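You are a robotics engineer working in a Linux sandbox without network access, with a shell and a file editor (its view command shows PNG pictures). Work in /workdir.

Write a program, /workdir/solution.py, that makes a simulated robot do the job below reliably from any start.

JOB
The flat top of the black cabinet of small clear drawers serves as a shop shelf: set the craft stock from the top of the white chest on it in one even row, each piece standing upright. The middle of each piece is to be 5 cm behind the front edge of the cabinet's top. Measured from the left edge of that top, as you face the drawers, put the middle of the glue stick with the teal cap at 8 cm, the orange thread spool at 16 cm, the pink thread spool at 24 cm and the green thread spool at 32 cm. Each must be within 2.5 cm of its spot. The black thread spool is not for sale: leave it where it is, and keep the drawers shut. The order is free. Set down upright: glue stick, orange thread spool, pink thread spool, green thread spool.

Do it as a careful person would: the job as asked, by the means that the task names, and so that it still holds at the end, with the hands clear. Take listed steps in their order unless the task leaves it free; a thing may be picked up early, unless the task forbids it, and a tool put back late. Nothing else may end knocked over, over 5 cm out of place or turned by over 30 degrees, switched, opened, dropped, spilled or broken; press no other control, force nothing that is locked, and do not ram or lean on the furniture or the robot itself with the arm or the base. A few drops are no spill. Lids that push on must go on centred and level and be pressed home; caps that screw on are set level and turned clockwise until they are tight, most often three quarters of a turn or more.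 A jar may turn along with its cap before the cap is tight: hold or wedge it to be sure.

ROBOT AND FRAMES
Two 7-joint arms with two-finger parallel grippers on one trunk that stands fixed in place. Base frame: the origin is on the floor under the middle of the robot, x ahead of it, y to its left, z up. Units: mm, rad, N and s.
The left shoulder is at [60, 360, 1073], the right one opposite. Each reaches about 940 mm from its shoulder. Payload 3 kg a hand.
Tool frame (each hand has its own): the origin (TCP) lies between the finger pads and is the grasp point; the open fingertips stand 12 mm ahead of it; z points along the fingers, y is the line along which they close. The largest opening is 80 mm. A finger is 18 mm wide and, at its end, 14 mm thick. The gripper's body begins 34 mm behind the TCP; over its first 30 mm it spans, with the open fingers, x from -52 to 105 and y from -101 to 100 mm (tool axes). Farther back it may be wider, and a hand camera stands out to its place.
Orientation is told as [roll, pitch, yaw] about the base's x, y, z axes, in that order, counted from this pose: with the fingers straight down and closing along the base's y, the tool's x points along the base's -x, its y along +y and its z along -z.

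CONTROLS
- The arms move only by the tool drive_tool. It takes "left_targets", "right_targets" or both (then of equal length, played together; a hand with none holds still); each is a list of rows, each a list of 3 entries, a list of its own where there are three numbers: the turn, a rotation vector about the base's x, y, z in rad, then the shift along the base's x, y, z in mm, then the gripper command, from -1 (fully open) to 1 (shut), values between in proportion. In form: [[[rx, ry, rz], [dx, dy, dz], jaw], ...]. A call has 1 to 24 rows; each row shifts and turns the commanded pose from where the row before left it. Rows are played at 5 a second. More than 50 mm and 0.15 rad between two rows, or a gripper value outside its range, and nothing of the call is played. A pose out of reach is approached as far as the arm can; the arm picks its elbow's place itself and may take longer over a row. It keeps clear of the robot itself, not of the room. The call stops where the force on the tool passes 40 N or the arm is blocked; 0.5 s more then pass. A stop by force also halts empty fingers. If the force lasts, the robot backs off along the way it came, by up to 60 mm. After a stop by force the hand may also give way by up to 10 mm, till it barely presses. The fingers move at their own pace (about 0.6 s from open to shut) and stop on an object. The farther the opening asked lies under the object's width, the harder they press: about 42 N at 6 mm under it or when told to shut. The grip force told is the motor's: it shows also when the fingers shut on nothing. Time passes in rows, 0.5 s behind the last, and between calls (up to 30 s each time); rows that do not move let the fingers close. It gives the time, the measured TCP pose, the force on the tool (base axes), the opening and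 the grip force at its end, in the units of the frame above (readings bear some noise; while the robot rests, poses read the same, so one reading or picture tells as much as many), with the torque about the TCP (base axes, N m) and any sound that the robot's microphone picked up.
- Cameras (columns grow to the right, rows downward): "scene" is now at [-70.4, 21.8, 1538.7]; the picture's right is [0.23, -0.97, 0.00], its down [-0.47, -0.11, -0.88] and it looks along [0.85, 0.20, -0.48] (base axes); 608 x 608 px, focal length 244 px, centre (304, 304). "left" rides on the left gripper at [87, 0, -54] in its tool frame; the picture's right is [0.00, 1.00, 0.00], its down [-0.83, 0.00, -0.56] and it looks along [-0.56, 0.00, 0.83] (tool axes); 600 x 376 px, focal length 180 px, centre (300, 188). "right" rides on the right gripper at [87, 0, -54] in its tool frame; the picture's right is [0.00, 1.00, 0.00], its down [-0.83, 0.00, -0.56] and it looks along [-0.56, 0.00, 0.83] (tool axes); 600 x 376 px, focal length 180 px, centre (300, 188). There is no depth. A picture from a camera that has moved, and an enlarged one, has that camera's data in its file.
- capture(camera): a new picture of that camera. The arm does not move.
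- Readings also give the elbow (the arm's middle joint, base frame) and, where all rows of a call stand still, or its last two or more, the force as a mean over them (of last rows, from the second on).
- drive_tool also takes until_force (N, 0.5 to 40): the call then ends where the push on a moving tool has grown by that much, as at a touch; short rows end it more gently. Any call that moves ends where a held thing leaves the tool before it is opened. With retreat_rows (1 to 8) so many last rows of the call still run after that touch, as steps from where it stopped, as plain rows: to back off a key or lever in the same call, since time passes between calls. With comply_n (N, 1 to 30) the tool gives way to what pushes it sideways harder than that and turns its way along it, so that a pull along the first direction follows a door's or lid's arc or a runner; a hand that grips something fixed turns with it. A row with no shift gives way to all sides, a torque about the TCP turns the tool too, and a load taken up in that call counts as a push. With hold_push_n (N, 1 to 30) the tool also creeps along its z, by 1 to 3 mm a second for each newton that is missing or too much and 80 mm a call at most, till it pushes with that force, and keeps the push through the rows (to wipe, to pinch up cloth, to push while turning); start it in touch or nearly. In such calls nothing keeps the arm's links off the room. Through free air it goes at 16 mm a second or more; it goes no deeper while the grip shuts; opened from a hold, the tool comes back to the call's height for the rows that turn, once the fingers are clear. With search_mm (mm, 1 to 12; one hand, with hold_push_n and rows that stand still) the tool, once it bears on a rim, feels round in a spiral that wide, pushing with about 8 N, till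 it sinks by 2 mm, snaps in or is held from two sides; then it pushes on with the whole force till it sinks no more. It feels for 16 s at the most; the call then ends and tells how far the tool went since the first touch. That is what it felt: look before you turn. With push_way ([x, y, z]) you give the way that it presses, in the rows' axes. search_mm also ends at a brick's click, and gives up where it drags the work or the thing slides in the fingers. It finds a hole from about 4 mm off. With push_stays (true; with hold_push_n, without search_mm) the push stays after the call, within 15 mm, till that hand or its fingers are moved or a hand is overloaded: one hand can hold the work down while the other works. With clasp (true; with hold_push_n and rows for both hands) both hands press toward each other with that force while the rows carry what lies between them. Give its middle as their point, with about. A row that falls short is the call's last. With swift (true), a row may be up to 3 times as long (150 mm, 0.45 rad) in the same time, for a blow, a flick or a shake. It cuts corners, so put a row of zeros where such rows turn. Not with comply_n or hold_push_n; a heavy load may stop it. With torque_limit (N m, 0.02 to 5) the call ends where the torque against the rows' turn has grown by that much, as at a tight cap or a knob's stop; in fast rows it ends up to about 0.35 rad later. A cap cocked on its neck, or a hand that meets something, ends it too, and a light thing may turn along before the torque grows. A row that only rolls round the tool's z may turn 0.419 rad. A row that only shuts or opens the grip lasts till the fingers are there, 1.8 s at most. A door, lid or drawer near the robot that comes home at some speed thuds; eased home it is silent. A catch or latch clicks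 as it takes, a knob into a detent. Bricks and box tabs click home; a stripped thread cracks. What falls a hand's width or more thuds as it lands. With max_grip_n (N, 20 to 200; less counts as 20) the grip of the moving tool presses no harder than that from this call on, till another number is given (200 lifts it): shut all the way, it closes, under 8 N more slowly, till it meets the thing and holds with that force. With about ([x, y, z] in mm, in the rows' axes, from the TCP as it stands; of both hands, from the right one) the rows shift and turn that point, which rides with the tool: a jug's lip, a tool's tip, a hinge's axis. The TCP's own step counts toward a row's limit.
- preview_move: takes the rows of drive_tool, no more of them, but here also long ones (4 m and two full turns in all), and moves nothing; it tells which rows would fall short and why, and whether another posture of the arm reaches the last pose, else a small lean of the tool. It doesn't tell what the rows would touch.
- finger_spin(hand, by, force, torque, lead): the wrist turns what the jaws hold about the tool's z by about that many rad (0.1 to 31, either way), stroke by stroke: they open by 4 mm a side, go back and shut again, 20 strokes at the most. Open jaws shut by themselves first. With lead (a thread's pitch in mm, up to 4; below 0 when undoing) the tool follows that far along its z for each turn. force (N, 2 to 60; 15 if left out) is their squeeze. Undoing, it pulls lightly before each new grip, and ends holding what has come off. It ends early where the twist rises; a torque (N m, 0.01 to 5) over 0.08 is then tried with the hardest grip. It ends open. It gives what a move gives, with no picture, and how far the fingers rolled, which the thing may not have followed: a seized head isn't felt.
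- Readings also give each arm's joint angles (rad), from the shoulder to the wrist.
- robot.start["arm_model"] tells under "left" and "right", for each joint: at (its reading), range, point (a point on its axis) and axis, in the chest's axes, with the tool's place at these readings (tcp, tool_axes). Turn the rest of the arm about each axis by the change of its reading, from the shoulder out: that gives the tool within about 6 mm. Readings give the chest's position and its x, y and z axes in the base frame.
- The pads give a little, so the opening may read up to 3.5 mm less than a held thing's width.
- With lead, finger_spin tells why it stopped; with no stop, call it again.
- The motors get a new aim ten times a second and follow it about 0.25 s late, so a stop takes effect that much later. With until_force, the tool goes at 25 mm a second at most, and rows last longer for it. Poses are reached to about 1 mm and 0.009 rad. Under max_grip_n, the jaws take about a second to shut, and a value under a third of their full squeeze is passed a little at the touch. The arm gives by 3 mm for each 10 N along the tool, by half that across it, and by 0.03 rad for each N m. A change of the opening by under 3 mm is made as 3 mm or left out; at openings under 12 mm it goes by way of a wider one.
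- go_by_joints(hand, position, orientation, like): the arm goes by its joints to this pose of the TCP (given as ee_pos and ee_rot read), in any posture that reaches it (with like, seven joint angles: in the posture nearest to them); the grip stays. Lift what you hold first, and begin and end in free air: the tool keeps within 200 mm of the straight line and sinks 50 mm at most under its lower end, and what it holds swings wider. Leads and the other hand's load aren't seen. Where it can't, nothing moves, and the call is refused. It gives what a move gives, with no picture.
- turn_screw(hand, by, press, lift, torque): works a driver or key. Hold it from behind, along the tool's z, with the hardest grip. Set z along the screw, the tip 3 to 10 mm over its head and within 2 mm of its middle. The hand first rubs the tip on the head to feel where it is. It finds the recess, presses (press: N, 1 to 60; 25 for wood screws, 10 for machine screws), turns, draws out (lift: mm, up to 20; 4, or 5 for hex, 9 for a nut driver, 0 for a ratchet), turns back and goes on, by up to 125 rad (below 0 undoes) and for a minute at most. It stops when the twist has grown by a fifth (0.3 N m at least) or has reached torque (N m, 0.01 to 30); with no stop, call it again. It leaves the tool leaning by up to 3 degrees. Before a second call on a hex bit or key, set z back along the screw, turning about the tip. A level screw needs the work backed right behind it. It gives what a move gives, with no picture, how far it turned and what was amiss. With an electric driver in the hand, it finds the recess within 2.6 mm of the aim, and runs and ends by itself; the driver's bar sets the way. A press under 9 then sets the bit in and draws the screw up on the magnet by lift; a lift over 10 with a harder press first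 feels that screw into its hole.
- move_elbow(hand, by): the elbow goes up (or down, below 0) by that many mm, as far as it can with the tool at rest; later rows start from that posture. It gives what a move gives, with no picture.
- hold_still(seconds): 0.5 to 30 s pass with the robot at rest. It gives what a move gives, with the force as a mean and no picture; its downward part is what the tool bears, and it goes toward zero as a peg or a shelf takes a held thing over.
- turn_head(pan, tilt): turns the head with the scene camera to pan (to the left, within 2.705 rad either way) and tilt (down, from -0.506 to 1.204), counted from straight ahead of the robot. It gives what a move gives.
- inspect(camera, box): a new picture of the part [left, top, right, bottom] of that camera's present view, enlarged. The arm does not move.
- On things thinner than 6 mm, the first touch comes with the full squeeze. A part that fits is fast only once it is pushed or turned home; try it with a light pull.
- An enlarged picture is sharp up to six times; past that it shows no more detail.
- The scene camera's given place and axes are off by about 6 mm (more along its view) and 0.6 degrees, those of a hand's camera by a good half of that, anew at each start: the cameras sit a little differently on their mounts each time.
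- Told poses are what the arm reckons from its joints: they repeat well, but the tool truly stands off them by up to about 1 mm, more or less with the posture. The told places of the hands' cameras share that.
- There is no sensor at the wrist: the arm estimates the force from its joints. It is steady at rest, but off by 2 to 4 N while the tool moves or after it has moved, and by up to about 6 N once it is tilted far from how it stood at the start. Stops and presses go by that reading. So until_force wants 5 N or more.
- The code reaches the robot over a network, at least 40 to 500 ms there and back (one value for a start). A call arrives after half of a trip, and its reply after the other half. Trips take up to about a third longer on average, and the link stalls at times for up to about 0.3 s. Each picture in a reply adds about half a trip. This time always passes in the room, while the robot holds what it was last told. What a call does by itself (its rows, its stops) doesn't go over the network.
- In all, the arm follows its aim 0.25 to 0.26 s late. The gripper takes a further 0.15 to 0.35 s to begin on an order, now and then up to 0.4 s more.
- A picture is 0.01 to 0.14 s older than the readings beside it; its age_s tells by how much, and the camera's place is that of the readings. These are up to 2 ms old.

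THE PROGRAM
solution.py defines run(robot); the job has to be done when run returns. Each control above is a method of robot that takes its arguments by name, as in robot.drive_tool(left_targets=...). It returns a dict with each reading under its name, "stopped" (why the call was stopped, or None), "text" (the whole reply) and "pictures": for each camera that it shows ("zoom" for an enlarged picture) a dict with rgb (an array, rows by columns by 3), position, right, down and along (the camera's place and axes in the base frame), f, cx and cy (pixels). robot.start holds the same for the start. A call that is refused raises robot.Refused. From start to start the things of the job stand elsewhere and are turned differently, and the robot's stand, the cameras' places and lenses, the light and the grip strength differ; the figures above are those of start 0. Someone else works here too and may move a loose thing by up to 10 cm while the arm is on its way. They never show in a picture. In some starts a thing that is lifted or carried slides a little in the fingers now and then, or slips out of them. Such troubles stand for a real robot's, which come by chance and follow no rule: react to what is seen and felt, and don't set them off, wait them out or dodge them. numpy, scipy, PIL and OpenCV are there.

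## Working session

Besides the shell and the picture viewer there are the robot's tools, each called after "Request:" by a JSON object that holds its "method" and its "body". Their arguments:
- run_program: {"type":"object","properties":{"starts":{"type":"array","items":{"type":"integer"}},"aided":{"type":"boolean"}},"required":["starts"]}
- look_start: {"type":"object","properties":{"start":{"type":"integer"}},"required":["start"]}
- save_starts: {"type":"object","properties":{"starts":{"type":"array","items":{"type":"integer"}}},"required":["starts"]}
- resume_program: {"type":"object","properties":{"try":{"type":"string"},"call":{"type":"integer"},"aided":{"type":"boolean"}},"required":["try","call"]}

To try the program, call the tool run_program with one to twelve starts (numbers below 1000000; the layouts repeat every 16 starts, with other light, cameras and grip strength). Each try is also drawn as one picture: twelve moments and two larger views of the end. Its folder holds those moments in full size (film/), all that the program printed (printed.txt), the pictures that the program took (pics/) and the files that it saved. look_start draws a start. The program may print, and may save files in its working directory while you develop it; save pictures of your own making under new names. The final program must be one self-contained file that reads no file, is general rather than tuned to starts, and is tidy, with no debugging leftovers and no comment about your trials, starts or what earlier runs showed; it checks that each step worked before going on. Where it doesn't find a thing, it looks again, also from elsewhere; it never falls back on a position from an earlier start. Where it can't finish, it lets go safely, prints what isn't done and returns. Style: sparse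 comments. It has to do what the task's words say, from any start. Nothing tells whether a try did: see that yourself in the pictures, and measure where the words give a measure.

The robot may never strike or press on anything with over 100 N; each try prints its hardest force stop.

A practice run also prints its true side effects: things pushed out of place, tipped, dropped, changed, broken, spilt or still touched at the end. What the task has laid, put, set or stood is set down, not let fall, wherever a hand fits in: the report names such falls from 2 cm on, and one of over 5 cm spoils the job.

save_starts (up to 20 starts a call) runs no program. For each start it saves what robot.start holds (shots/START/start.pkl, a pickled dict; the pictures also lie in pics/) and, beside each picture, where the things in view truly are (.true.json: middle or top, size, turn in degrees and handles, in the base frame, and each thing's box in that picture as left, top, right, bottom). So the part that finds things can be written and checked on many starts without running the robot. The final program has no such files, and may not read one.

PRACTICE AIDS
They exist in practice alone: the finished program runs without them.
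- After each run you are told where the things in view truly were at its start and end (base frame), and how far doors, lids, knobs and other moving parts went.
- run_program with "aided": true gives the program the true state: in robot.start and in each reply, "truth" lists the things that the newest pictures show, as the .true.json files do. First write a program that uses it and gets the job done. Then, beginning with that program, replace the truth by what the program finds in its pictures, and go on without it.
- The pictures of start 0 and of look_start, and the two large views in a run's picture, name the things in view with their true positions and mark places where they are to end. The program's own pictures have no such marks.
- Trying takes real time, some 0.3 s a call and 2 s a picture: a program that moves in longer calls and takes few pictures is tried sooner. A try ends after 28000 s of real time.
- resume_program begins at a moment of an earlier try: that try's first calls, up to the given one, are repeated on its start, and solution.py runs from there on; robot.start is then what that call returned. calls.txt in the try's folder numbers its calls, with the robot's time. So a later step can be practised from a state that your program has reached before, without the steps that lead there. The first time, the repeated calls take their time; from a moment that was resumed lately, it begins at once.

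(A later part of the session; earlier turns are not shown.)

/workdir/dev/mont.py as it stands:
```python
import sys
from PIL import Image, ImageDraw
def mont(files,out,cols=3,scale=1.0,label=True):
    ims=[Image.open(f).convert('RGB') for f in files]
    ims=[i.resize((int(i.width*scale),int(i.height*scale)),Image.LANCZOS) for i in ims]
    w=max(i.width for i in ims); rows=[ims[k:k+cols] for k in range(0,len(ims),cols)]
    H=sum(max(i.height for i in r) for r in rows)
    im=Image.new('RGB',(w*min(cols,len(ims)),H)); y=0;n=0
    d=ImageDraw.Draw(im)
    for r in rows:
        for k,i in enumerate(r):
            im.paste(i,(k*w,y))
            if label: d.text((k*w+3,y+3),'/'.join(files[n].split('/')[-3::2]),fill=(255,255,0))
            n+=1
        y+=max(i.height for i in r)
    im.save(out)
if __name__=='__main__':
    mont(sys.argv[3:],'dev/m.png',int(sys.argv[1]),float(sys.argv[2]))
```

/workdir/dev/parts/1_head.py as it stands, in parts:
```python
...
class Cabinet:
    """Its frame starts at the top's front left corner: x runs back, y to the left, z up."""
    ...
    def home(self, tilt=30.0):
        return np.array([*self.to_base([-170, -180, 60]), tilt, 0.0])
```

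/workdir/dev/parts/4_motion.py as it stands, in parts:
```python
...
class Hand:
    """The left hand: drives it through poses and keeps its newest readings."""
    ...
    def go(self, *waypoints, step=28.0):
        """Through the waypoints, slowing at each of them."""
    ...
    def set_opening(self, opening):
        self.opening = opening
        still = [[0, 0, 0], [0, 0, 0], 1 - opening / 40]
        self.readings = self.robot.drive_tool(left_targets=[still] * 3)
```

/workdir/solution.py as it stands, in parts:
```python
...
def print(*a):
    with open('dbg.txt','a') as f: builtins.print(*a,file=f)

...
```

```bash
cd /workdir; cat > dev/exp.py <<'EOF'

def run(robot):
    hand=Hand(robot); hand.opening=0
    cab=Cabinet(np.array([828,450,1120.]),0.)
    def show(tag):
        r=robot.capture(camera='left')
        print(tag,r['text'][:0],hand.readings['clock'],hand.position,hand.width,hand.readings['left_gripper_force'],[(t['centre'],t['tilt'],t['yaw']) for t in r['truth'] if t['name']=='thread spool' and t['centre'][2]<1100 and 130<t['centre'][1]<340])
    try: hand.go(cab.home(45))
    except Trouble as e: print(e); print(hand.readings['text'][:420])
    for i in range(6):
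        show(i); hand.readings=robot.hold_still(seconds=0.5)
    hand.set_opening(52); hand.go(cab.home()); show('home')
    r=robot.inspect(camera='left',box=[200,90,400,215])
    r=robot.inspect(camera='scene',box=[215,290,335,410])
EOF
cat dev/parts/1_head.py dev/parts/3_plan.py dev/parts/4_motion.py dev/exp.py > solution.py
```

```text
(no output)
```

Request:
{"method": "resume_program", "body": {"try": "runs/006_start4", "call": 44, "aided": true}}

```text
start 4: the program ran to its end; ended at 89 s after 18 calls; force stops 0; side effects: thread spool tipped; picture: runs/007_start4/film.png
truly, at the start (base frame, mm): glue stick middle [684.0, 410.0, 861.0], turned -90.0 degrees; button cabinet top top [908.0, 250.0, 1120.0], turned -90.0 degrees; thread spool middle [709.0, 357.0, 841.0], turned 90.0 degrees; thread spool middle [647.0, 189.0, 841.0], turned -180.0 degrees; thread spool middle [675.0, 116.0, 841.0], turned 14.0 degrees; part-used ball of yarn middle [820.0, 40.0, 1561.0], turned 50.0 degrees
truly, at the end (base frame, mm): glue stick middle [684.0, 410.0, 861.0], turned -90.0 degrees; button cabinet top top [908.0, 250.0, 1120.0], turned -90.0 degrees; thread spool middle [709.0, 357.0, 841.0], turned 90.0 degrees; thread spool middle [697.0, 222.0, 834.0], turned 96.0 degrees; thread spool middle [877.0, 130.0, 1141.0], turned -61.0 degrees; top second button cabinet drawer middle [903.0, 298.0, 1068.0], slid to 0.0 (shut 0.0, open 125.0); top third button cabinet drawer middle [903.0, 201.0, 1068.0], slid to 0.0 (shut 0.0, open 125.0); top left button cabinet drawer middle [903.0, 395.0, 1068.0], slid to 0.0 (shut 0.0, open 125.0); second second button cabinet drawer middle [903.0, 298.0, 995.0], slid to 0.0 (shut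 0.0, open 125.0); glue stick cap middle [684.0, 410.0, 900.0], turned -90.0 degrees; second third button cabinet drawer middle [903.0, 201.0, 995.0], slid to 0.0 (shut 0.0, open 125.0); top right button cabinet drawer middle [903.0, 104.0, 1068.0], slid to 0.0 (shut 0.0, open 125.0); second left button cabinet drawer middle [903.0, 395.0, 995.0], slid to 0.0 (shut 0.0, open 125.0); second right button cabinet drawer middle [903.0, 104.0, 995.0], slid to 0.0 (shut 0.0, open 125.0); button middle [875.0, 298.0, 906.0], turned -90.0 degrees; button middle [875.0, 201.0, 906.0], turned -90.0 degrees
truly, parts that move: pattern book front half turns from 0 (shut) to 180 (open) degrees: -0 at the start, -0 to -0 on the way, -0 at the end; top third button cabinet drawer slides from 0 (shut) to 125 (open) mm: 0 at the start, 0 to 0 on the way, 0 at the end; top second button cabinet drawer slides from 0 (shut) to 125 (open) mm: 0 at the start, 0 to 0 on the way, 0 at the end; top left button cabinet drawer slides from 0 (shut) to 125 (open) mm: 0 at the start, 0 to 0 on the way, 0 at the end; second second button cabinet drawer slides from 0 (shut) to 125 (open) mm: 0 at the start, 0 to 0 on the way, 0 at the end; top right button cabinet drawer slides from 0 (shut) to 125 (open) mm: 0 at the start, 0 to 0 on the way, 0 at the end; second third button cabinet drawer slides from 0 (shut) to 125 (open) mm: 0 at the start, 0 to 0 on the way, 0 at the end; second left button cabinet drawer slides from 0 (shut) to 125 (open) mm: 0 at the start, 0 to 0 on the way, 0 at the end
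the hand did not get there (stopped in row 6 (left hand): the held thing left the tool; the commanded pose is now the measured one)
clock: 74.4
left_ee_pos: [651.8, 230.7, 1075.4]
left_ee_rot: [-0.004, 0.782, 3.138]
left_contact_force: [-1.4, -0.7, -2.6]
left_ft_torque: [0.38, -0.22, 0.01]
left_grip_width: 0.0
left_gripper_force: 21.9
left_joint angles: [0.314, -0.009, -0.19, 2.314, -0.995, 0.106, -2.063]
left_elbow: [139.0, 351.1, 1390.0]
right_ee_pos: [399.9, -329.3, 1350.1]
right_ee_rot: [0.002, -0.002, 0.002]
right_contact_force: [-0.8, 0.7, 
0  74.4 [ 651.8  230.7 1075.4] 0.0 21.9 [([697.0, 222.0, 834.0], 90, 96.0)]
1  75.9 [ 651.9  230.6 1075.3] 0.0 22.1 [([697.0, 222.0, 834.0], 90, 96.0)]
2  77.5 [ 651.9  230.6 1075.4] 0.0 22.2 [([697.0, 222.0, 834.0], 90, 96.0)]
3  79.0 [ 651.9  230.6 1075.4] 0.0 20.9 [([697.0, 222.0, 834.0], 90, 96.0)]
4  80.5 [ 651.9  230.6 1075.4] 0.0 21.8 [([697.0, 222.0, 834.0], 90, 96.0)]
5  82.0 [ 651.9  230.6 1075.4] 0.0 22.6 [([697.0, 222.0, 834.0], 90, 96.0)]
home  87.5 [ 658.4  269.7 1180. ] 52.0 0.0 [([697.0, 222.0, 834.0], 90, 96.0)]
```

```bash
cd /workdir; R=runs/007_start4; F=($(ls $R/pics/*.png)); G=($(ls runs/006_start4/pics/*.png)); H=($(ls runs/005_start0/pics/*.png)); python3 dev/mont.py 3 1 ${F[-1]} ${F[-2]} ${G[-1]} ${H[@]: -11:3} ${H[@]: -6:1}  ${H[@]: -2:2} 
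```

```text
(no output)
```

View /workdir/dev/m.png

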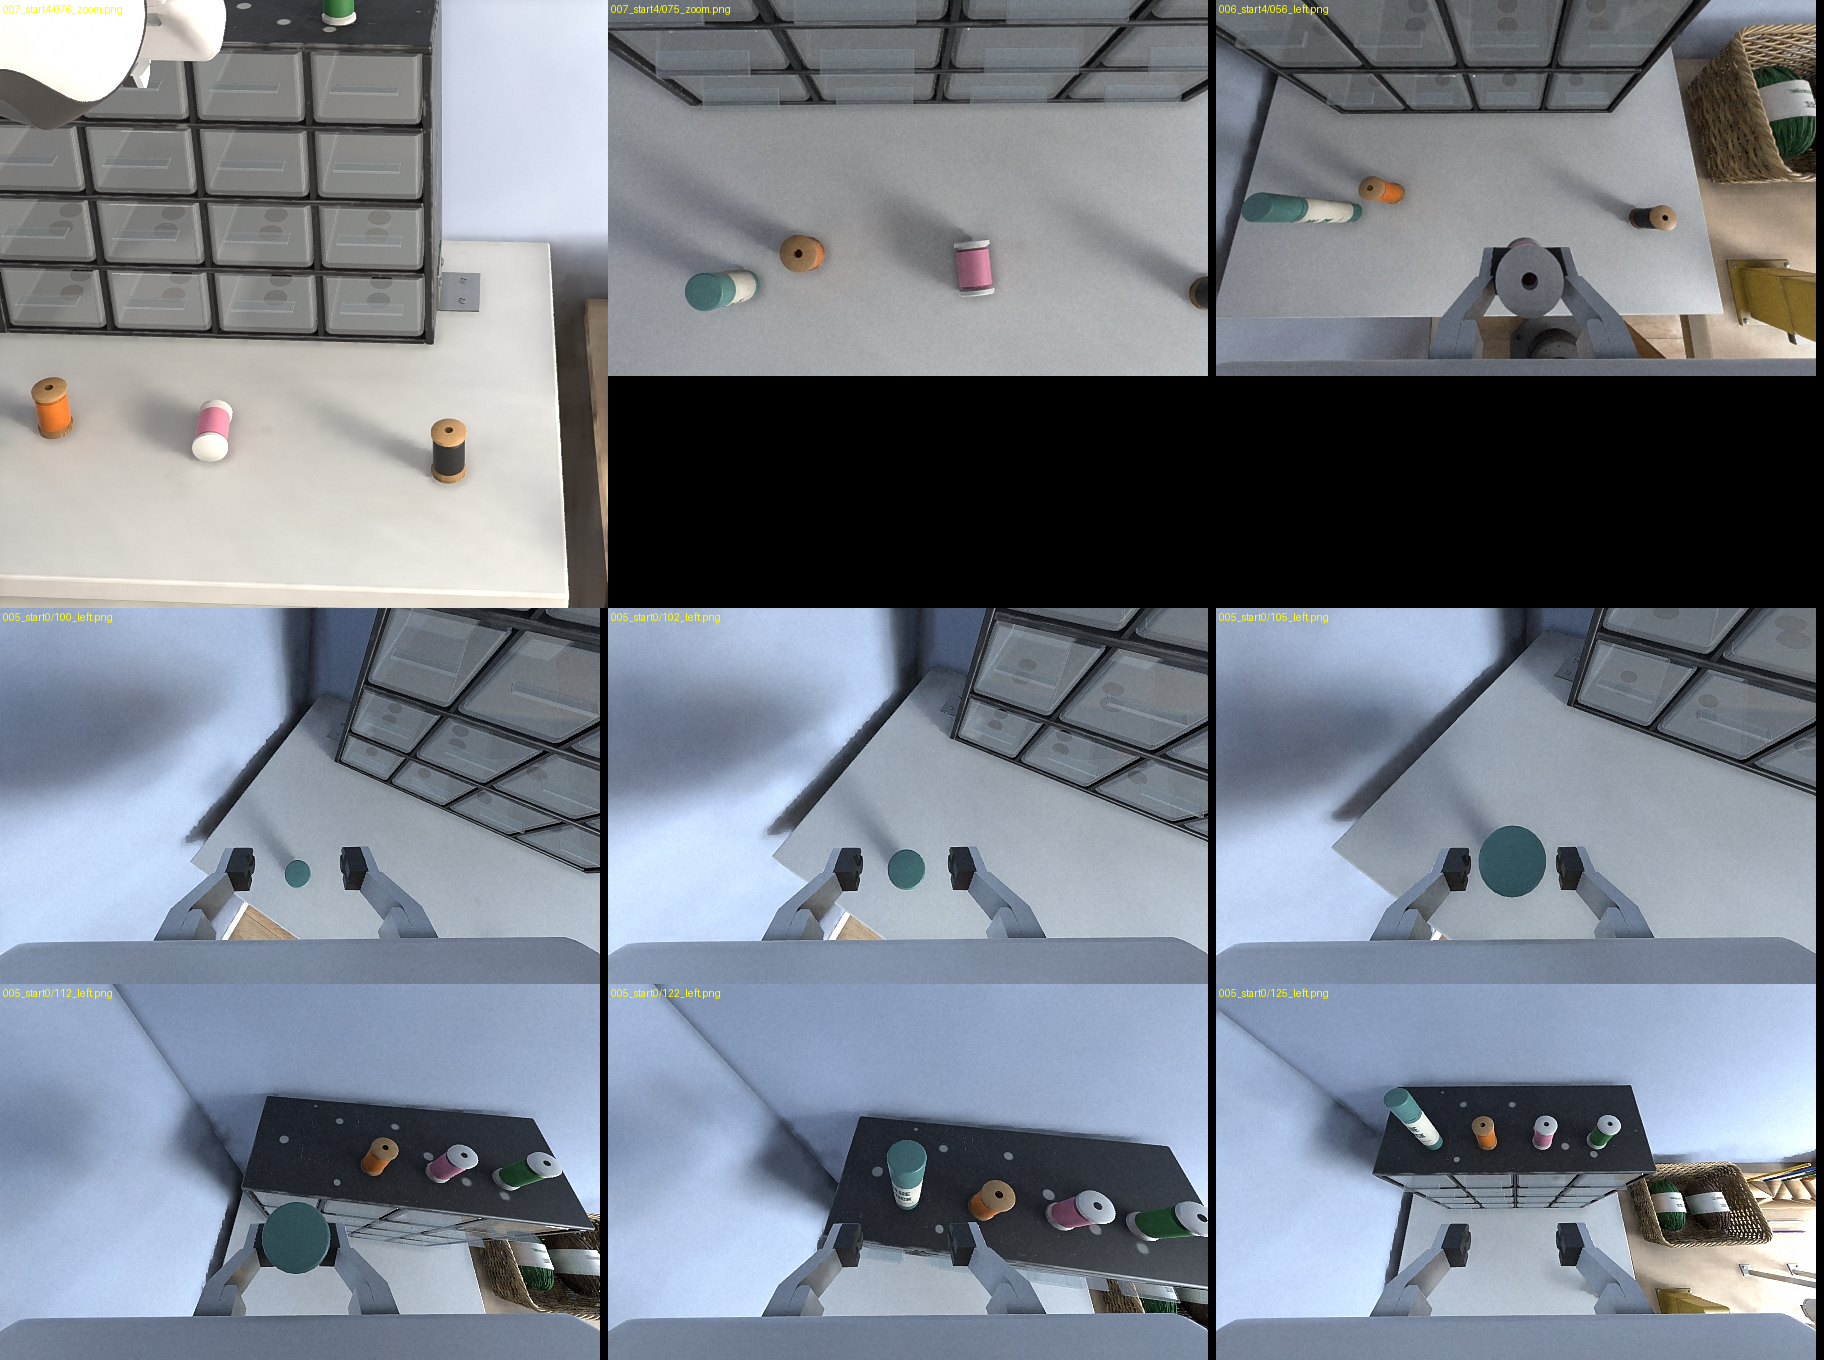

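```bash
cd /workdir; cat > dev/exp.py <<'EOF'

def run(robot):
    hand=Hand(robot); hand.opening=0
    cab=Cabinet(np.array([878,400,1120.]),0.)
    def show(tag):
        r=robot.capture(camera='left')
        T=[t for t in r['truth'] if t['name']=='thread spool' and 200<t['centre'][1]<340]
        print(tag,hand.readings['clock'],hand.position,hand.width,hand.readings['left_gripper_force'],[(np.round((t['centre']-hand.position)@hand.axes,1).tolist() if hand.width>5 else t['centre'],t['tilt']) for t in T])
    a=hand.pose; b=cab.home(40); c=np.array([816,240,1191,40,-15]); d=np.array([926,240,1168,40,-15])
    P=[a+(b-a)*k/5 for k in range(1,6)]+[b+(c-b)*k/4 for k in range(1,5)]+[c+(d-c)*k/4 for k in range(1,5)]
    for i,p in enumerate(P):
        try: hand.go(p)
        except Trouble as e: print(e); break
        show(i)
    for i in range(3):
        show(i); hand.readings=robot.hold_still(seconds=0.5)
EOF
cat dev/parts/1_head.py dev/parts/3_plan.py dev/parts/4_motion.py dev/exp.py > solution.py
```

```text
(no output)
```

Request:
{"method": "resume_program", "body": {"try": "runs/006_start6", "call": 66, "aided": true}}

```text
start 6: the program ran to its end; ended at 118 s after 32 calls; force stops 0; side effects: thread spool is still touched; picture: runs/008_start6/film.png
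truly, at the start (base frame, mm): glue stick middle [672.0, 360.0, 861.0], turned -90.0 degrees; button cabinet top top [958.0, 200.0, 1120.0], turned -90.0 degrees; thread spool middle [775.0, 246.0, 841.0], turned -152.0 degrees; thread spool middle [711.0, 164.0, 841.0], turned 103.0 degrees; thread spool middle [781.0, 84.0, 841.0], turned 128.0 degrees
truly, at the end (base frame, mm): glue stick middle [672.0, 360.0, 861.0], turned -90.0 degrees; button cabinet top top [958.0, 200.0, 1120.0], turned -90.0 degrees; thread spool middle [925.0, 241.0, 1156.0], turned 169.0 degrees; thread spool middle [929.0, 160.0, 1141.0], turned 87.0 degrees; thread spool middle [929.0, 81.0, 1141.0], turned 67.0 degrees; top second button cabinet drawer middle [953.0, 248.0, 1068.0], slid to 0.0 (shut 0.0, open 125.0); top third button cabinet drawer middle [953.0, 151.0, 1068.0], slid to 0.0 (shut 0.0, open 125.0); top left button cabinet drawer middle [953.0, 345.0, 1068.0], slid to 0.0 (shut 0.0, open 125.0); second second button cabinet drawer middle [953.0, 248.0, 995.0], slid to 0.0 (shut 0.0, open 125.0); second third button cabinet drawer middle [953.0, 151.0, 995.0], slid to 0.0 (shut 0.0, open 125.0); second left button cabinet drawer middle [953.0, 345.0, 995.0], slid to 0.0 (shut 0.0, open 125.0); top right button cabinet drawer middle [953.0, 54.0, 1068.0], slid to 0.0 (shut 0.0, open 125.0); third second button cabinet drawer middle [953.0, 248.0, 922.0], slid to 0.0 (shut 0.0, open 125.0); second right button cabinet drawer middle [953.0, 54.0, 995.0], slid to 0.0 (shut 0.0, open 125.0); third third button cabinet drawer middle [953.0, 151.0, 922.0], slid to 0.0 (shut 0.0, open 125.0); third left button cabinet drawer middle [953.0, 345.0, 922.0], slid to 0.0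 (shut 0.0, open 125.0)
truly, parts that move: pattern book front half turns from 0 (shut) to 180 (open) degrees: -0 at the start, -0 to -0 on the way, -0 at the end; top third button cabinet drawer slides from 0 (shut) to 125 (open) mm: 0 at the start, 0 to 0 on the way, 0 at the end; top second button cabinet drawer slides from 0 (shut) to 125 (open) mm: 0 at the start, 0 to 0 on the way, 0 at the end; top left button cabinet drawer slides from 0 (shut) to 125 (open) mm: 0 at the start, 0 to 0 on the way, 0 at the end; second second button cabinet drawer slides from 0 (shut) to 125 (open) mm: 0 at the start, 0 to 0 on the way, 0 at the end; top right button cabinet drawer slides from 0 (shut) to 125 (open) mm: 0 at the start, 0 to 0 on the way, 0 at the end; second third button cabinet drawer slides from 0 (shut) to 125 (open) mm: 0 at the start, 0 to 0 on the way, 0 at the end; second left button cabinet drawer slides from 0 (shut) to 125 (open) mm: 0 at the start, 0 to 0 on the way, 0 at the end
0 97.5 [ 759.8  240.5 1009.6] 16.2 37.1 [([-2.6, -0.2, 5.1], 6)]
1 99.0 [ 746.9  235.4 1050.7] 16.2 36.4 [([-2.1, -0.4, 4.4], 7)]
2 100.4 [ 734.   230.3 1094.9] 16.2 36.9 [([-2.3, -0.6, 4.4], 6)]
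3 101.8 [ 720.7  224.9 1136.8] 16.2 37.1 [([-2.1, -0.0, 4.5], 7)]
4 103.4 [ 708.1  219.3 1180.7] 16.2 37.5 [([-3.0, 0.3, 4.9], 7)]
5 104.6 [ 734.7  225.5 1182.5] 16.2 37.0 [([-2.5, 0.4, 5.1], 6)]
6 106.0 [ 762.7  230.1 1185.2] 16.2 37.2 [([-2.4, -0.0, 4.8], 7)]
7 107.2 [ 788.2  234.6 1188.7] 16.8 0.5 [([-9.3, -1.0, 7.4], 23)]
8 108.4 [ 816.6  241.1 1190.8] 16.0 37.3 [([-8.2, 0.4, 7.2], 24)]
9 109.6 [ 842.9  239.4 1184.6] 16.0 36.5 [([-8.4, -0.0, 6.8], 24)]
10 110.8 [ 871.4  240.1 1179.8] 16.0 36.8 [([-7.9, 0.5, 7.4], 24)]
11 112.1 [ 897.9  239.5 1174.3] 16.0 37.3 [([-9.4, 0.0, 8.2], 24)]
12 113.5 [ 926.6  240.5 1167.7] 16.0 37.0 [([-8.8, -0.1, 7.9], 24)]
0 113.5 [ 926.6  240.5 1167.7] 16.0 37.0 [([-8.8, -0.1, 7.9], 24)]
1 115.0 [ 926.5  240.5 1167.6] 16.0 37.5 [([-8.6, -0.1, 7.9], 24)]
2 116.3 [ 926.5  240.5 1167.6] 16.0 36.9 [([-8.6, -0.1, 7.9], 24)]
```

```bash
cd /workdir; ls; ls dev dev/parts runs; cat dev/parts/1_head.py
```

```text
dev
pics
runs
shots
solution.py
start0
dev:
aided1.py
base.py
exp.py
geo.py
ident.py
kin.py
lay.py
m.png
m_left0.png
m_left1.png
m_right0.png
m_right1.png
m_scene0.png
m_scene1.png
mont.py
parts
quiet.py
tplan.py

dev/parts:
1_head.py
3_plan.py
4_motion.py

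runs:
002_start0
003_start0
004_start0
005_start0
006_start1
006_start10
006_start13
006_start15
006_start2
006_start3
006_start4
006_start5
006_start6
006_start8
007_start4
008_start6
"""Sets a glue stick and three thread spools in a row on top of the drawer cabinet.

The left arm does the work. The row is at the end of its reach, so each piece is taken
with a leaning hand, the camera uppermost. A pose is [x, y, z, tilt, heading]: the TCP in
mm, the fingers' lean from straight down and the way they lean to, both in degrees.
"""
from dataclasses import dataclass, field, replace

import cv2
import numpy as np
from scipy.optimize import least_squares, minimize
from scipy.spatial.transform import Rotation

UP = np.array([0.0, 0.0, 1.0])
FINGERS_DOWN = np.diag([-1.0, 1.0, -1.0])

ROW_DEPTH = 50.0
ROW = {"green thread spool": 320.0, "pink thread spool": 240.0,
       "orange thread spool": 160.0, "glue stick": 80.0}

CABINET_WIDTH, CABINET_DEPTH, CABINET_HEIGHT = 400.0, 160.0, 300.0
CHEST_LEDGE, CHEST_SIDE = 275.0, 100.0  # how far the chest's top juts out round the cabinet

PAD = 3.0  # the middle of the pads lies this far ahead of the TCP
OPENING = 52.0


class Trouble(Exception):
    """A step did not work out."""


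def unit(v):
    v = np.asarray(v, float)
    return v / np.linalg.norm(v, axis=-1, keepdims=True)


def level(heading):
    a = np.radians(heading)
    return np.stack([np.cos(a), np.sin(a), np.zeros_like(a)], -1)


def tool_axes(pose):
    """The tool's x, y and z as the columns of a matrix, for one pose or many."""
    pose = np.asarray(pose, float)
    tilt, ahead = np.radians(pose[..., 3:4]), level(pose[..., 4])
    x = np.cos(tilt) * ahead + np.sin(tilt) * UP
    z = np.sin(tilt) * ahead - np.cos(tilt) * UP
    return np.stack([x, np.cross(z, x), z], -1)


def shifted(pose, by):
    pose = np.array(pose, float)
    pose[..., :3] += by
    return pose


@dataclass(frozen=True)
class Shape:
    radius: float
    height: float
    grip: float  # height at which the pads take it
    tilts: tuple  # leans of the hand that keep the palm clear of its top


SPOOL = Shape(14.0, 43.0, 24.0, tuple(range(0, 60, 5)))
STICK = Shape(13.0, 91.0, 54.0, (60, 65))
SHAPES = {"green thread spool": SPOOL, "pink thread spool": SPOOL, "orange thread spool": SPOOL,
          "glue stick": STICK, "black thread spool": SPOOL}


@dataclass
class Piece:
    name: str
    foot: np.ndarray
    axis: np.ndarray = field(default_factory=UP.copy)

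    @property
    def shape(self):
        return SHAPES[self.name]

    @property
    def middle(self):
        return self.at(self.shape.height / 2)

    @property
    def upright(self):
        return self.axis[2] > 0.9

    def at(self, height):
        return self.foot + np.multiply.outer(height, self.axis)

    def across(self):
        a = unit(np.cross(self.axis, [1.0, 0, 0] if abs(self.axis[2]) > 0.7 else UP))
        return a, np.cross(self.axis, a)

    def ring(self, radius, n):
        a, b = self.across()
        turn = np.arange(n)[:, None] * 2 * np.pi / n
        return radius * (np.cos(turn) * a + np.sin(turn) * b)

    def skin(self):
        heights = np.linspace(0, self.shape.height, int(self.shape.height / 8) + 2)
        return (self.at(heights)[:, None] + self.ring(self.shape.radius, 10)).reshape(-1, 3)


@dataclass
class Cabinet:
    """Its frame starts at the top's front left corner: x runs back, y to the left, z up."""
    corner: np.ndarray
    yaw: float

    @property
    def axes(self):
        return np.array([level(self.yaw), level(self.yaw + 90), UP])

    @property
    def top(self):
        return self.corner[2]

    @property
    def chest(self):
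        return self.corner[2] - CABINET_HEIGHT

    def to_base(self, points):
        return self.corner + np.asarray(points, float) @ self.axes

    def to_local(self, points):
        return (points - self.corner) @ self.axes.T

    def spot(self, name):
        return self.to_base([ROW_DEPTH, -ROW[name], 0])

    def carries(self, point):
        return point[2] > self.top - 30

    def home(self, tilt=30.0):
        return np.array([*self.to_base([-170, -180, 60]), tilt, 0.0])
```

```bash
cd /workdir; cat dev/parts/3_plan.py
```

```text
# ---------------------------------------------------------------- planning

FAR = 3000.0
# Space to keep out of, in the cabinet's frame, as rows of low and high corner.
FURNITURE = np.array([
    [[-8, -CABINET_WIDTH, -FAR], [FAR, 0, -20]],  # drawers with their pulls
    [[0, -CABINET_WIDTH, -FAR], [FAR, 0, 0]],
    [[-CHEST_LEDGE - 10, -FAR, -FAR], [FAR, FAR, -CABINET_HEIGHT]],
    [[-FAR, CHEST_SIDE + 35, -FAR], [FAR, FAR, FAR]],  # side wall
    [[CABINET_DEPTH, -FAR, -FAR], [FAR, FAR, FAR]],  # back wall
    [[-FAR, CHEST_SIDE - 15, -FAR], [-400, FAR, -170]],  # window sill
    [[-FAR, -FAR, -FAR], [FAR, -CABINET_WIDTH - CHEST_SIDE - 50, -190]],  # table and its load
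    [[-50, -FAR, 370], [FAR, FAR, FAR]],  # wall shelf
    [[100, -FAR, 200], [FAR, FAR, FAR]],  # its brackets
])


def hand_boxes(opening):
    gap = opening / 2
    return np.array([
        [[-22, -102, -65], [22, 102, -34]], [[-32, -104, -108], [32, 104, -60]],
        [[-35, -100, -137], [35, 92, -108]], [[-52, -17, -80], [-25, 17, -44]],
        [[30, -8, -95], [80, 8, -62]], [[78, -14, -80], [96, 14, -48]],
        [[90, -14, -76], [108, 14, -60]],
        [[-9, gap, -8], [9, gap + 14, 12]], [[-9, -gap - 14, -8], [9, -gap, 12]],
        [[-11, gap, -34], [11, gap + 26, -8]], [[-11, -gap - 26, -34], [11, -gap, -8]]], float)


def box_edges(boxes):
    """The corners of boxes, and points along their edges in y."""
    return np.array([[x, y, z] for low, high in boxes for x in (low[0], high[0])
                     for z in (low[2], high[2])
                     for y in np.linspace(low[1], high[1], 2 + int((high[1] - low[1]) / 40))])


def box_distance(points, boxes):
    """Signed distance from the nearest box to each point."""
    best = np.full(points.shape[:-1], np.inf, np.float32)
    x, y, z = np.moveaxis(points.astype(np.float32), -1, 0)
    for low, high in boxes.astype(np.float32):
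        a, b, c = (np.maximum(l - v, v - h) for v, l, h in zip((x, y, z), low, high))
        outside = np.sqrt(np.maximum(a, 0) ** 2 + np.maximum(b, 0) ** 2 + np.maximum(c, 0) ** 2)
        best = np.minimum(best, outside + np.minimum(np.maximum(np.maximum(a, b), c), 0))
    return best


class Arm:
    """Kinematics of the left arm for many postures at once, its links as spheres."""

    def __init__(self, start):
        model, axes = start["arm_model"]["left"], np.array(start["chest axes"])
        origin = np.array(start["chest position"])
        self.zero, self.range = np.array(model["at"]), np.array(model["range"])
        self.points = origin + np.array(model["point"]) @ axes
        self.axes = unit(np.array(model["axis"]) @ axes)
        self.tcp = origin + np.array(model["tcp"]) @ axes
        self.tool = (np.array(model["tool_axes"]) @ axes).T
        elbow, wrist = self.points[3], self.points[4]
        back, side = self.axes[4], -self.axes[5]
        self.spheres = [(3, elbow + s * self.axes[3], 62) for s in (-45, 45)]
        self.spheres += [(4, wrist + b * back + s * side, r) for b, s, r in (
            (330, 0, 62), (260, 0, 60), (195, 30, 58), (135, 72, 44), (70, 85, 44), (0, 75, 58),
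            (0, 0, 54))]
        self.spheres += [(5, self.tcp - d * self.tool[:, 2], 50) for d in (150, 195, 240)]
        self.radii = np.array([r for _, _, r in self.spheres])

    def forward(self, q):
        """TCP, tool axes, Jacobian (in m and rad) and the spheres' centres."""
        turn, shift = np.tile(np.eye(3), (len(q), 1, 1)), np.zeros((len(q), 3))
        links, points, axes = [], [], []
        for i, (point, axis) in enumerate(zip(self.points, self.axes)):
            points.append(turn @ point + shift)
            axes.append(turn @ axis)
            turn = turn @ Rotation.from_rotvec(np.outer(q[:, i] - self.zero[i], axis)).as_matrix()
            shift = points[-1] - turn @ point
            links.append((turn, shift))
        tcp, points, axes = turn @ self.tcp + shift, np.stack(points, 1), np.stack(axes, 1)
        jacobian = np.concatenate([np.cross(axes, tcp[:, None] - points) / 1000, axes], 2)
        centres = np.stack([links[i][0] @ c + links[i][1] for i, c, _ in self.spheres], 1)
        return tcp, turn @ self.tool, jacobian.transpose(0, 2, 1), centres

    def track(self, q, poses):
        """One step to nearby poses with the least joint motion, as the controller makes it.
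        Gives the joints, the spheres, and how far the posture is from a limit (1 will do)."""
        want = tool_axes(poses)
        for last in (False, False, False, True):
            tcp, axes, jacobian, centres = self.forward(q)
            twist = 0.5 * np.cross(axes, want, axis=1).sum(2)
            error = np.concatenate([(poses[:, :3] - tcp) / 1000, twist], 1)
            if not last:
                square = jacobian @ jacobian.transpose(0, 2, 1) + 1e-5 * np.eye(6)
                step = np.einsum("nji,nj->ni", jacobian,
                                 np.linalg.solve(square, error[..., None])[..., 0])
                q = q + step / np.maximum(1, np.abs(step).max(1, keepdims=True) / 0.4)
        to_limit = np.minimum(q - self.range[:, 0], self.range[:, 1] - q).min(1)
        ease = np.minimum(to_limit / 0.25, np.linalg.svd(jacobian, compute_uv=False)[:, -1] / 0.025)
        return q, centres, np.where(np.abs(error).max(1) < 0.002, ease, 0)


def stride(a, b):
    """Length of the way between poses in mm, a degree counting as 4 mm."""
    d = np.abs(b - a)
    return np.maximum(np.linalg.norm(d[..., :3], axis=-1), 4 * np.hypot(d[..., 3], d[..., 4]))


@dataclass
class Move:
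    """How to take a piece and set it down: the ways from home to each of the two poses."""
    to_pick: np.ndarray
    to_place: np.ndarray
    room: float


class Planner:
    ROOMY, ENOUGH, LEAST = 18.0, 9.0, 4.0  # clearances in mm

    def __init__(self, arm, cabinet, home_joints):
        self.arm, self.cabinet, self.home_joints = arm, cabinet, home_joints

    def ways(self, poses):
        """Waypoints from home to poses that all lie over the chest or all over the cabinet."""
        poses = np.atleast_2d(poses)
        home = np.tile(self.cabinet.home(), (len(poses), 1))
        if self.cabinet.carries(poses[0]):
            home[:, 3] = poses[:, 3]
            over = shifted(poses, 22 * UP)
            before = shifted(poses, self.cabinet.axes.T @ [-110, 0, 45])
            return np.stack([home, before, over, poses], 1)
        high = shifted(poses, 120 * UP)
        return np.stack([home, high, shifted(poses, 60 * UP), poses], 1)

    def hand_room(self, poses, others, opening=OPENING):
        boxes, axes = hand_boxes(opening), tool_axes(poses)
        edges = poses[:, None, :3] + box_edges(boxes) @ axes.transpose(0, 2, 1)
        # The surfaces' heights are known better than anything else: count them as roomier.
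        room = box_distance(self.cabinet.to_local(edges) + 5 * UP, FURNITURE).min(1)
        for piece in others:
            near = np.linalg.norm(poses[:, :3] - piece.middle, axis=1) < 230
            if near.any():
                skin = (piece.skin() - poses[near, None, :3]) @ axes[near]
                room[near] = np.minimum(room[near], box_distance(skin, boxes).min(1))
        return room

    def arm_room(self, centres, others):
        room = box_distance(self.cabinet.to_local(centres), FURNITURE)
        for piece in others:
            core = piece.at(np.linspace(0, piece.shape.height, 4))
            gap = np.linalg.norm(centres[:, :, None] - core, axis=3).min(2) - piece.shape.radius
            room = np.minimum(room, gap)
        return (room - self.arm.radii).min(1) - 10

    def way_room(self, ways, others, joints=None, start=None):
        """Least clearance along each way, or less where the arm comes near its limits."""
        joints = self.home_joints if joints is None else joints
        start = self.cabinet.home() if start is None else start
        q, here = np.tile(joints, (len(ways), 1)), np.tile(start, (len(ways), 1))
        room = np.full(len(ways), self.ROOMY)
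        for there in ways.transpose(1, 0, 2):
            n = int(stride(here, there).max() / 30) + 1
            for k in range(1, n + 1):
                live = room > 0
                if not live.any():
                    return room
                poses = (here + (there - here) * k / n)[live]
                q[live], centres, ease = self.arm.track(q[live], poses)
                room[live] = np.min([room[live], self.hand_room(poses, others),
                                     self.arm_room(centres, others),
                                     self.ENOUGH + 20 * (ease - 1)], 0)
            here = there
        return room

    def best_ways(self, poses, others):
        """For each tilt among the poses, the clearest way to one of them: {tilt: (room, way)}."""
        poses = poses[self.hand_room(poses, others) > self.LEAST]
        if not len(poses):
            return {}
        ways = self.ways(poses)
        room = self.way_room(ways, others)
        outward = poses[0, :2] - self.arm.points[0, :2]
        merit = room - np.abs(poses[:, 4] - np.degrees(np.arctan2(outward[1], outward[0]))) / 25
        merit[room < self.LEAST] -= 100
        best = {}
        for i in np.argsort(merit):
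            best[poses[i, 3]] = room[i], ways[i]
        return best

    @staticmethod
    def poses_at(point, tilts, headings):
        """Poses with the middle of the pads at a point."""
        poses = np.array([[*point, tilt, heading] for tilt in tilts for heading in headings], float)
        return shifted(poses, -PAD * tool_axes(poses)[:, :, 2])

    def headings(self, point):
        if self.cabinet.carries(point):
            return np.arange(-30, 46, 7.5)
        return np.arange(-45, 226, 15.0)

    def picks(self, piece, others):
        point = piece.at(piece.shape.grip)
        tilts = piece.shape.tilts
        return self.best_ways(self.poses_at(point, tilts, self.headings(point)), others)

    def move(self, piece, foot, others, picks=None):
        """The best way to bring a piece upright to a new place, or None."""
        picks = self.picks(piece, others) if picks is None else picks
        picks = {tilt: pick for tilt, pick in picks.items() if pick[0] >= self.LEAST}
        if not picks:
            return None
        point = foot + piece.shape.grip * UP
        places = self.best_ways(self.poses_at(point, list(picks), self.headings(point)), others)
        moves = [Move(picks[tilt][1], way, min(room, picks[tilt][0]))
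                 for tilt, (room, way) in places.items() if room >= self.LEAST]
        return max(moves, default=None, key=lambda m: m.room - abs(m.to_pick[-1, 3] - 40) / 10
                   - abs(m.to_pick[-1, 4]) / 40)
```

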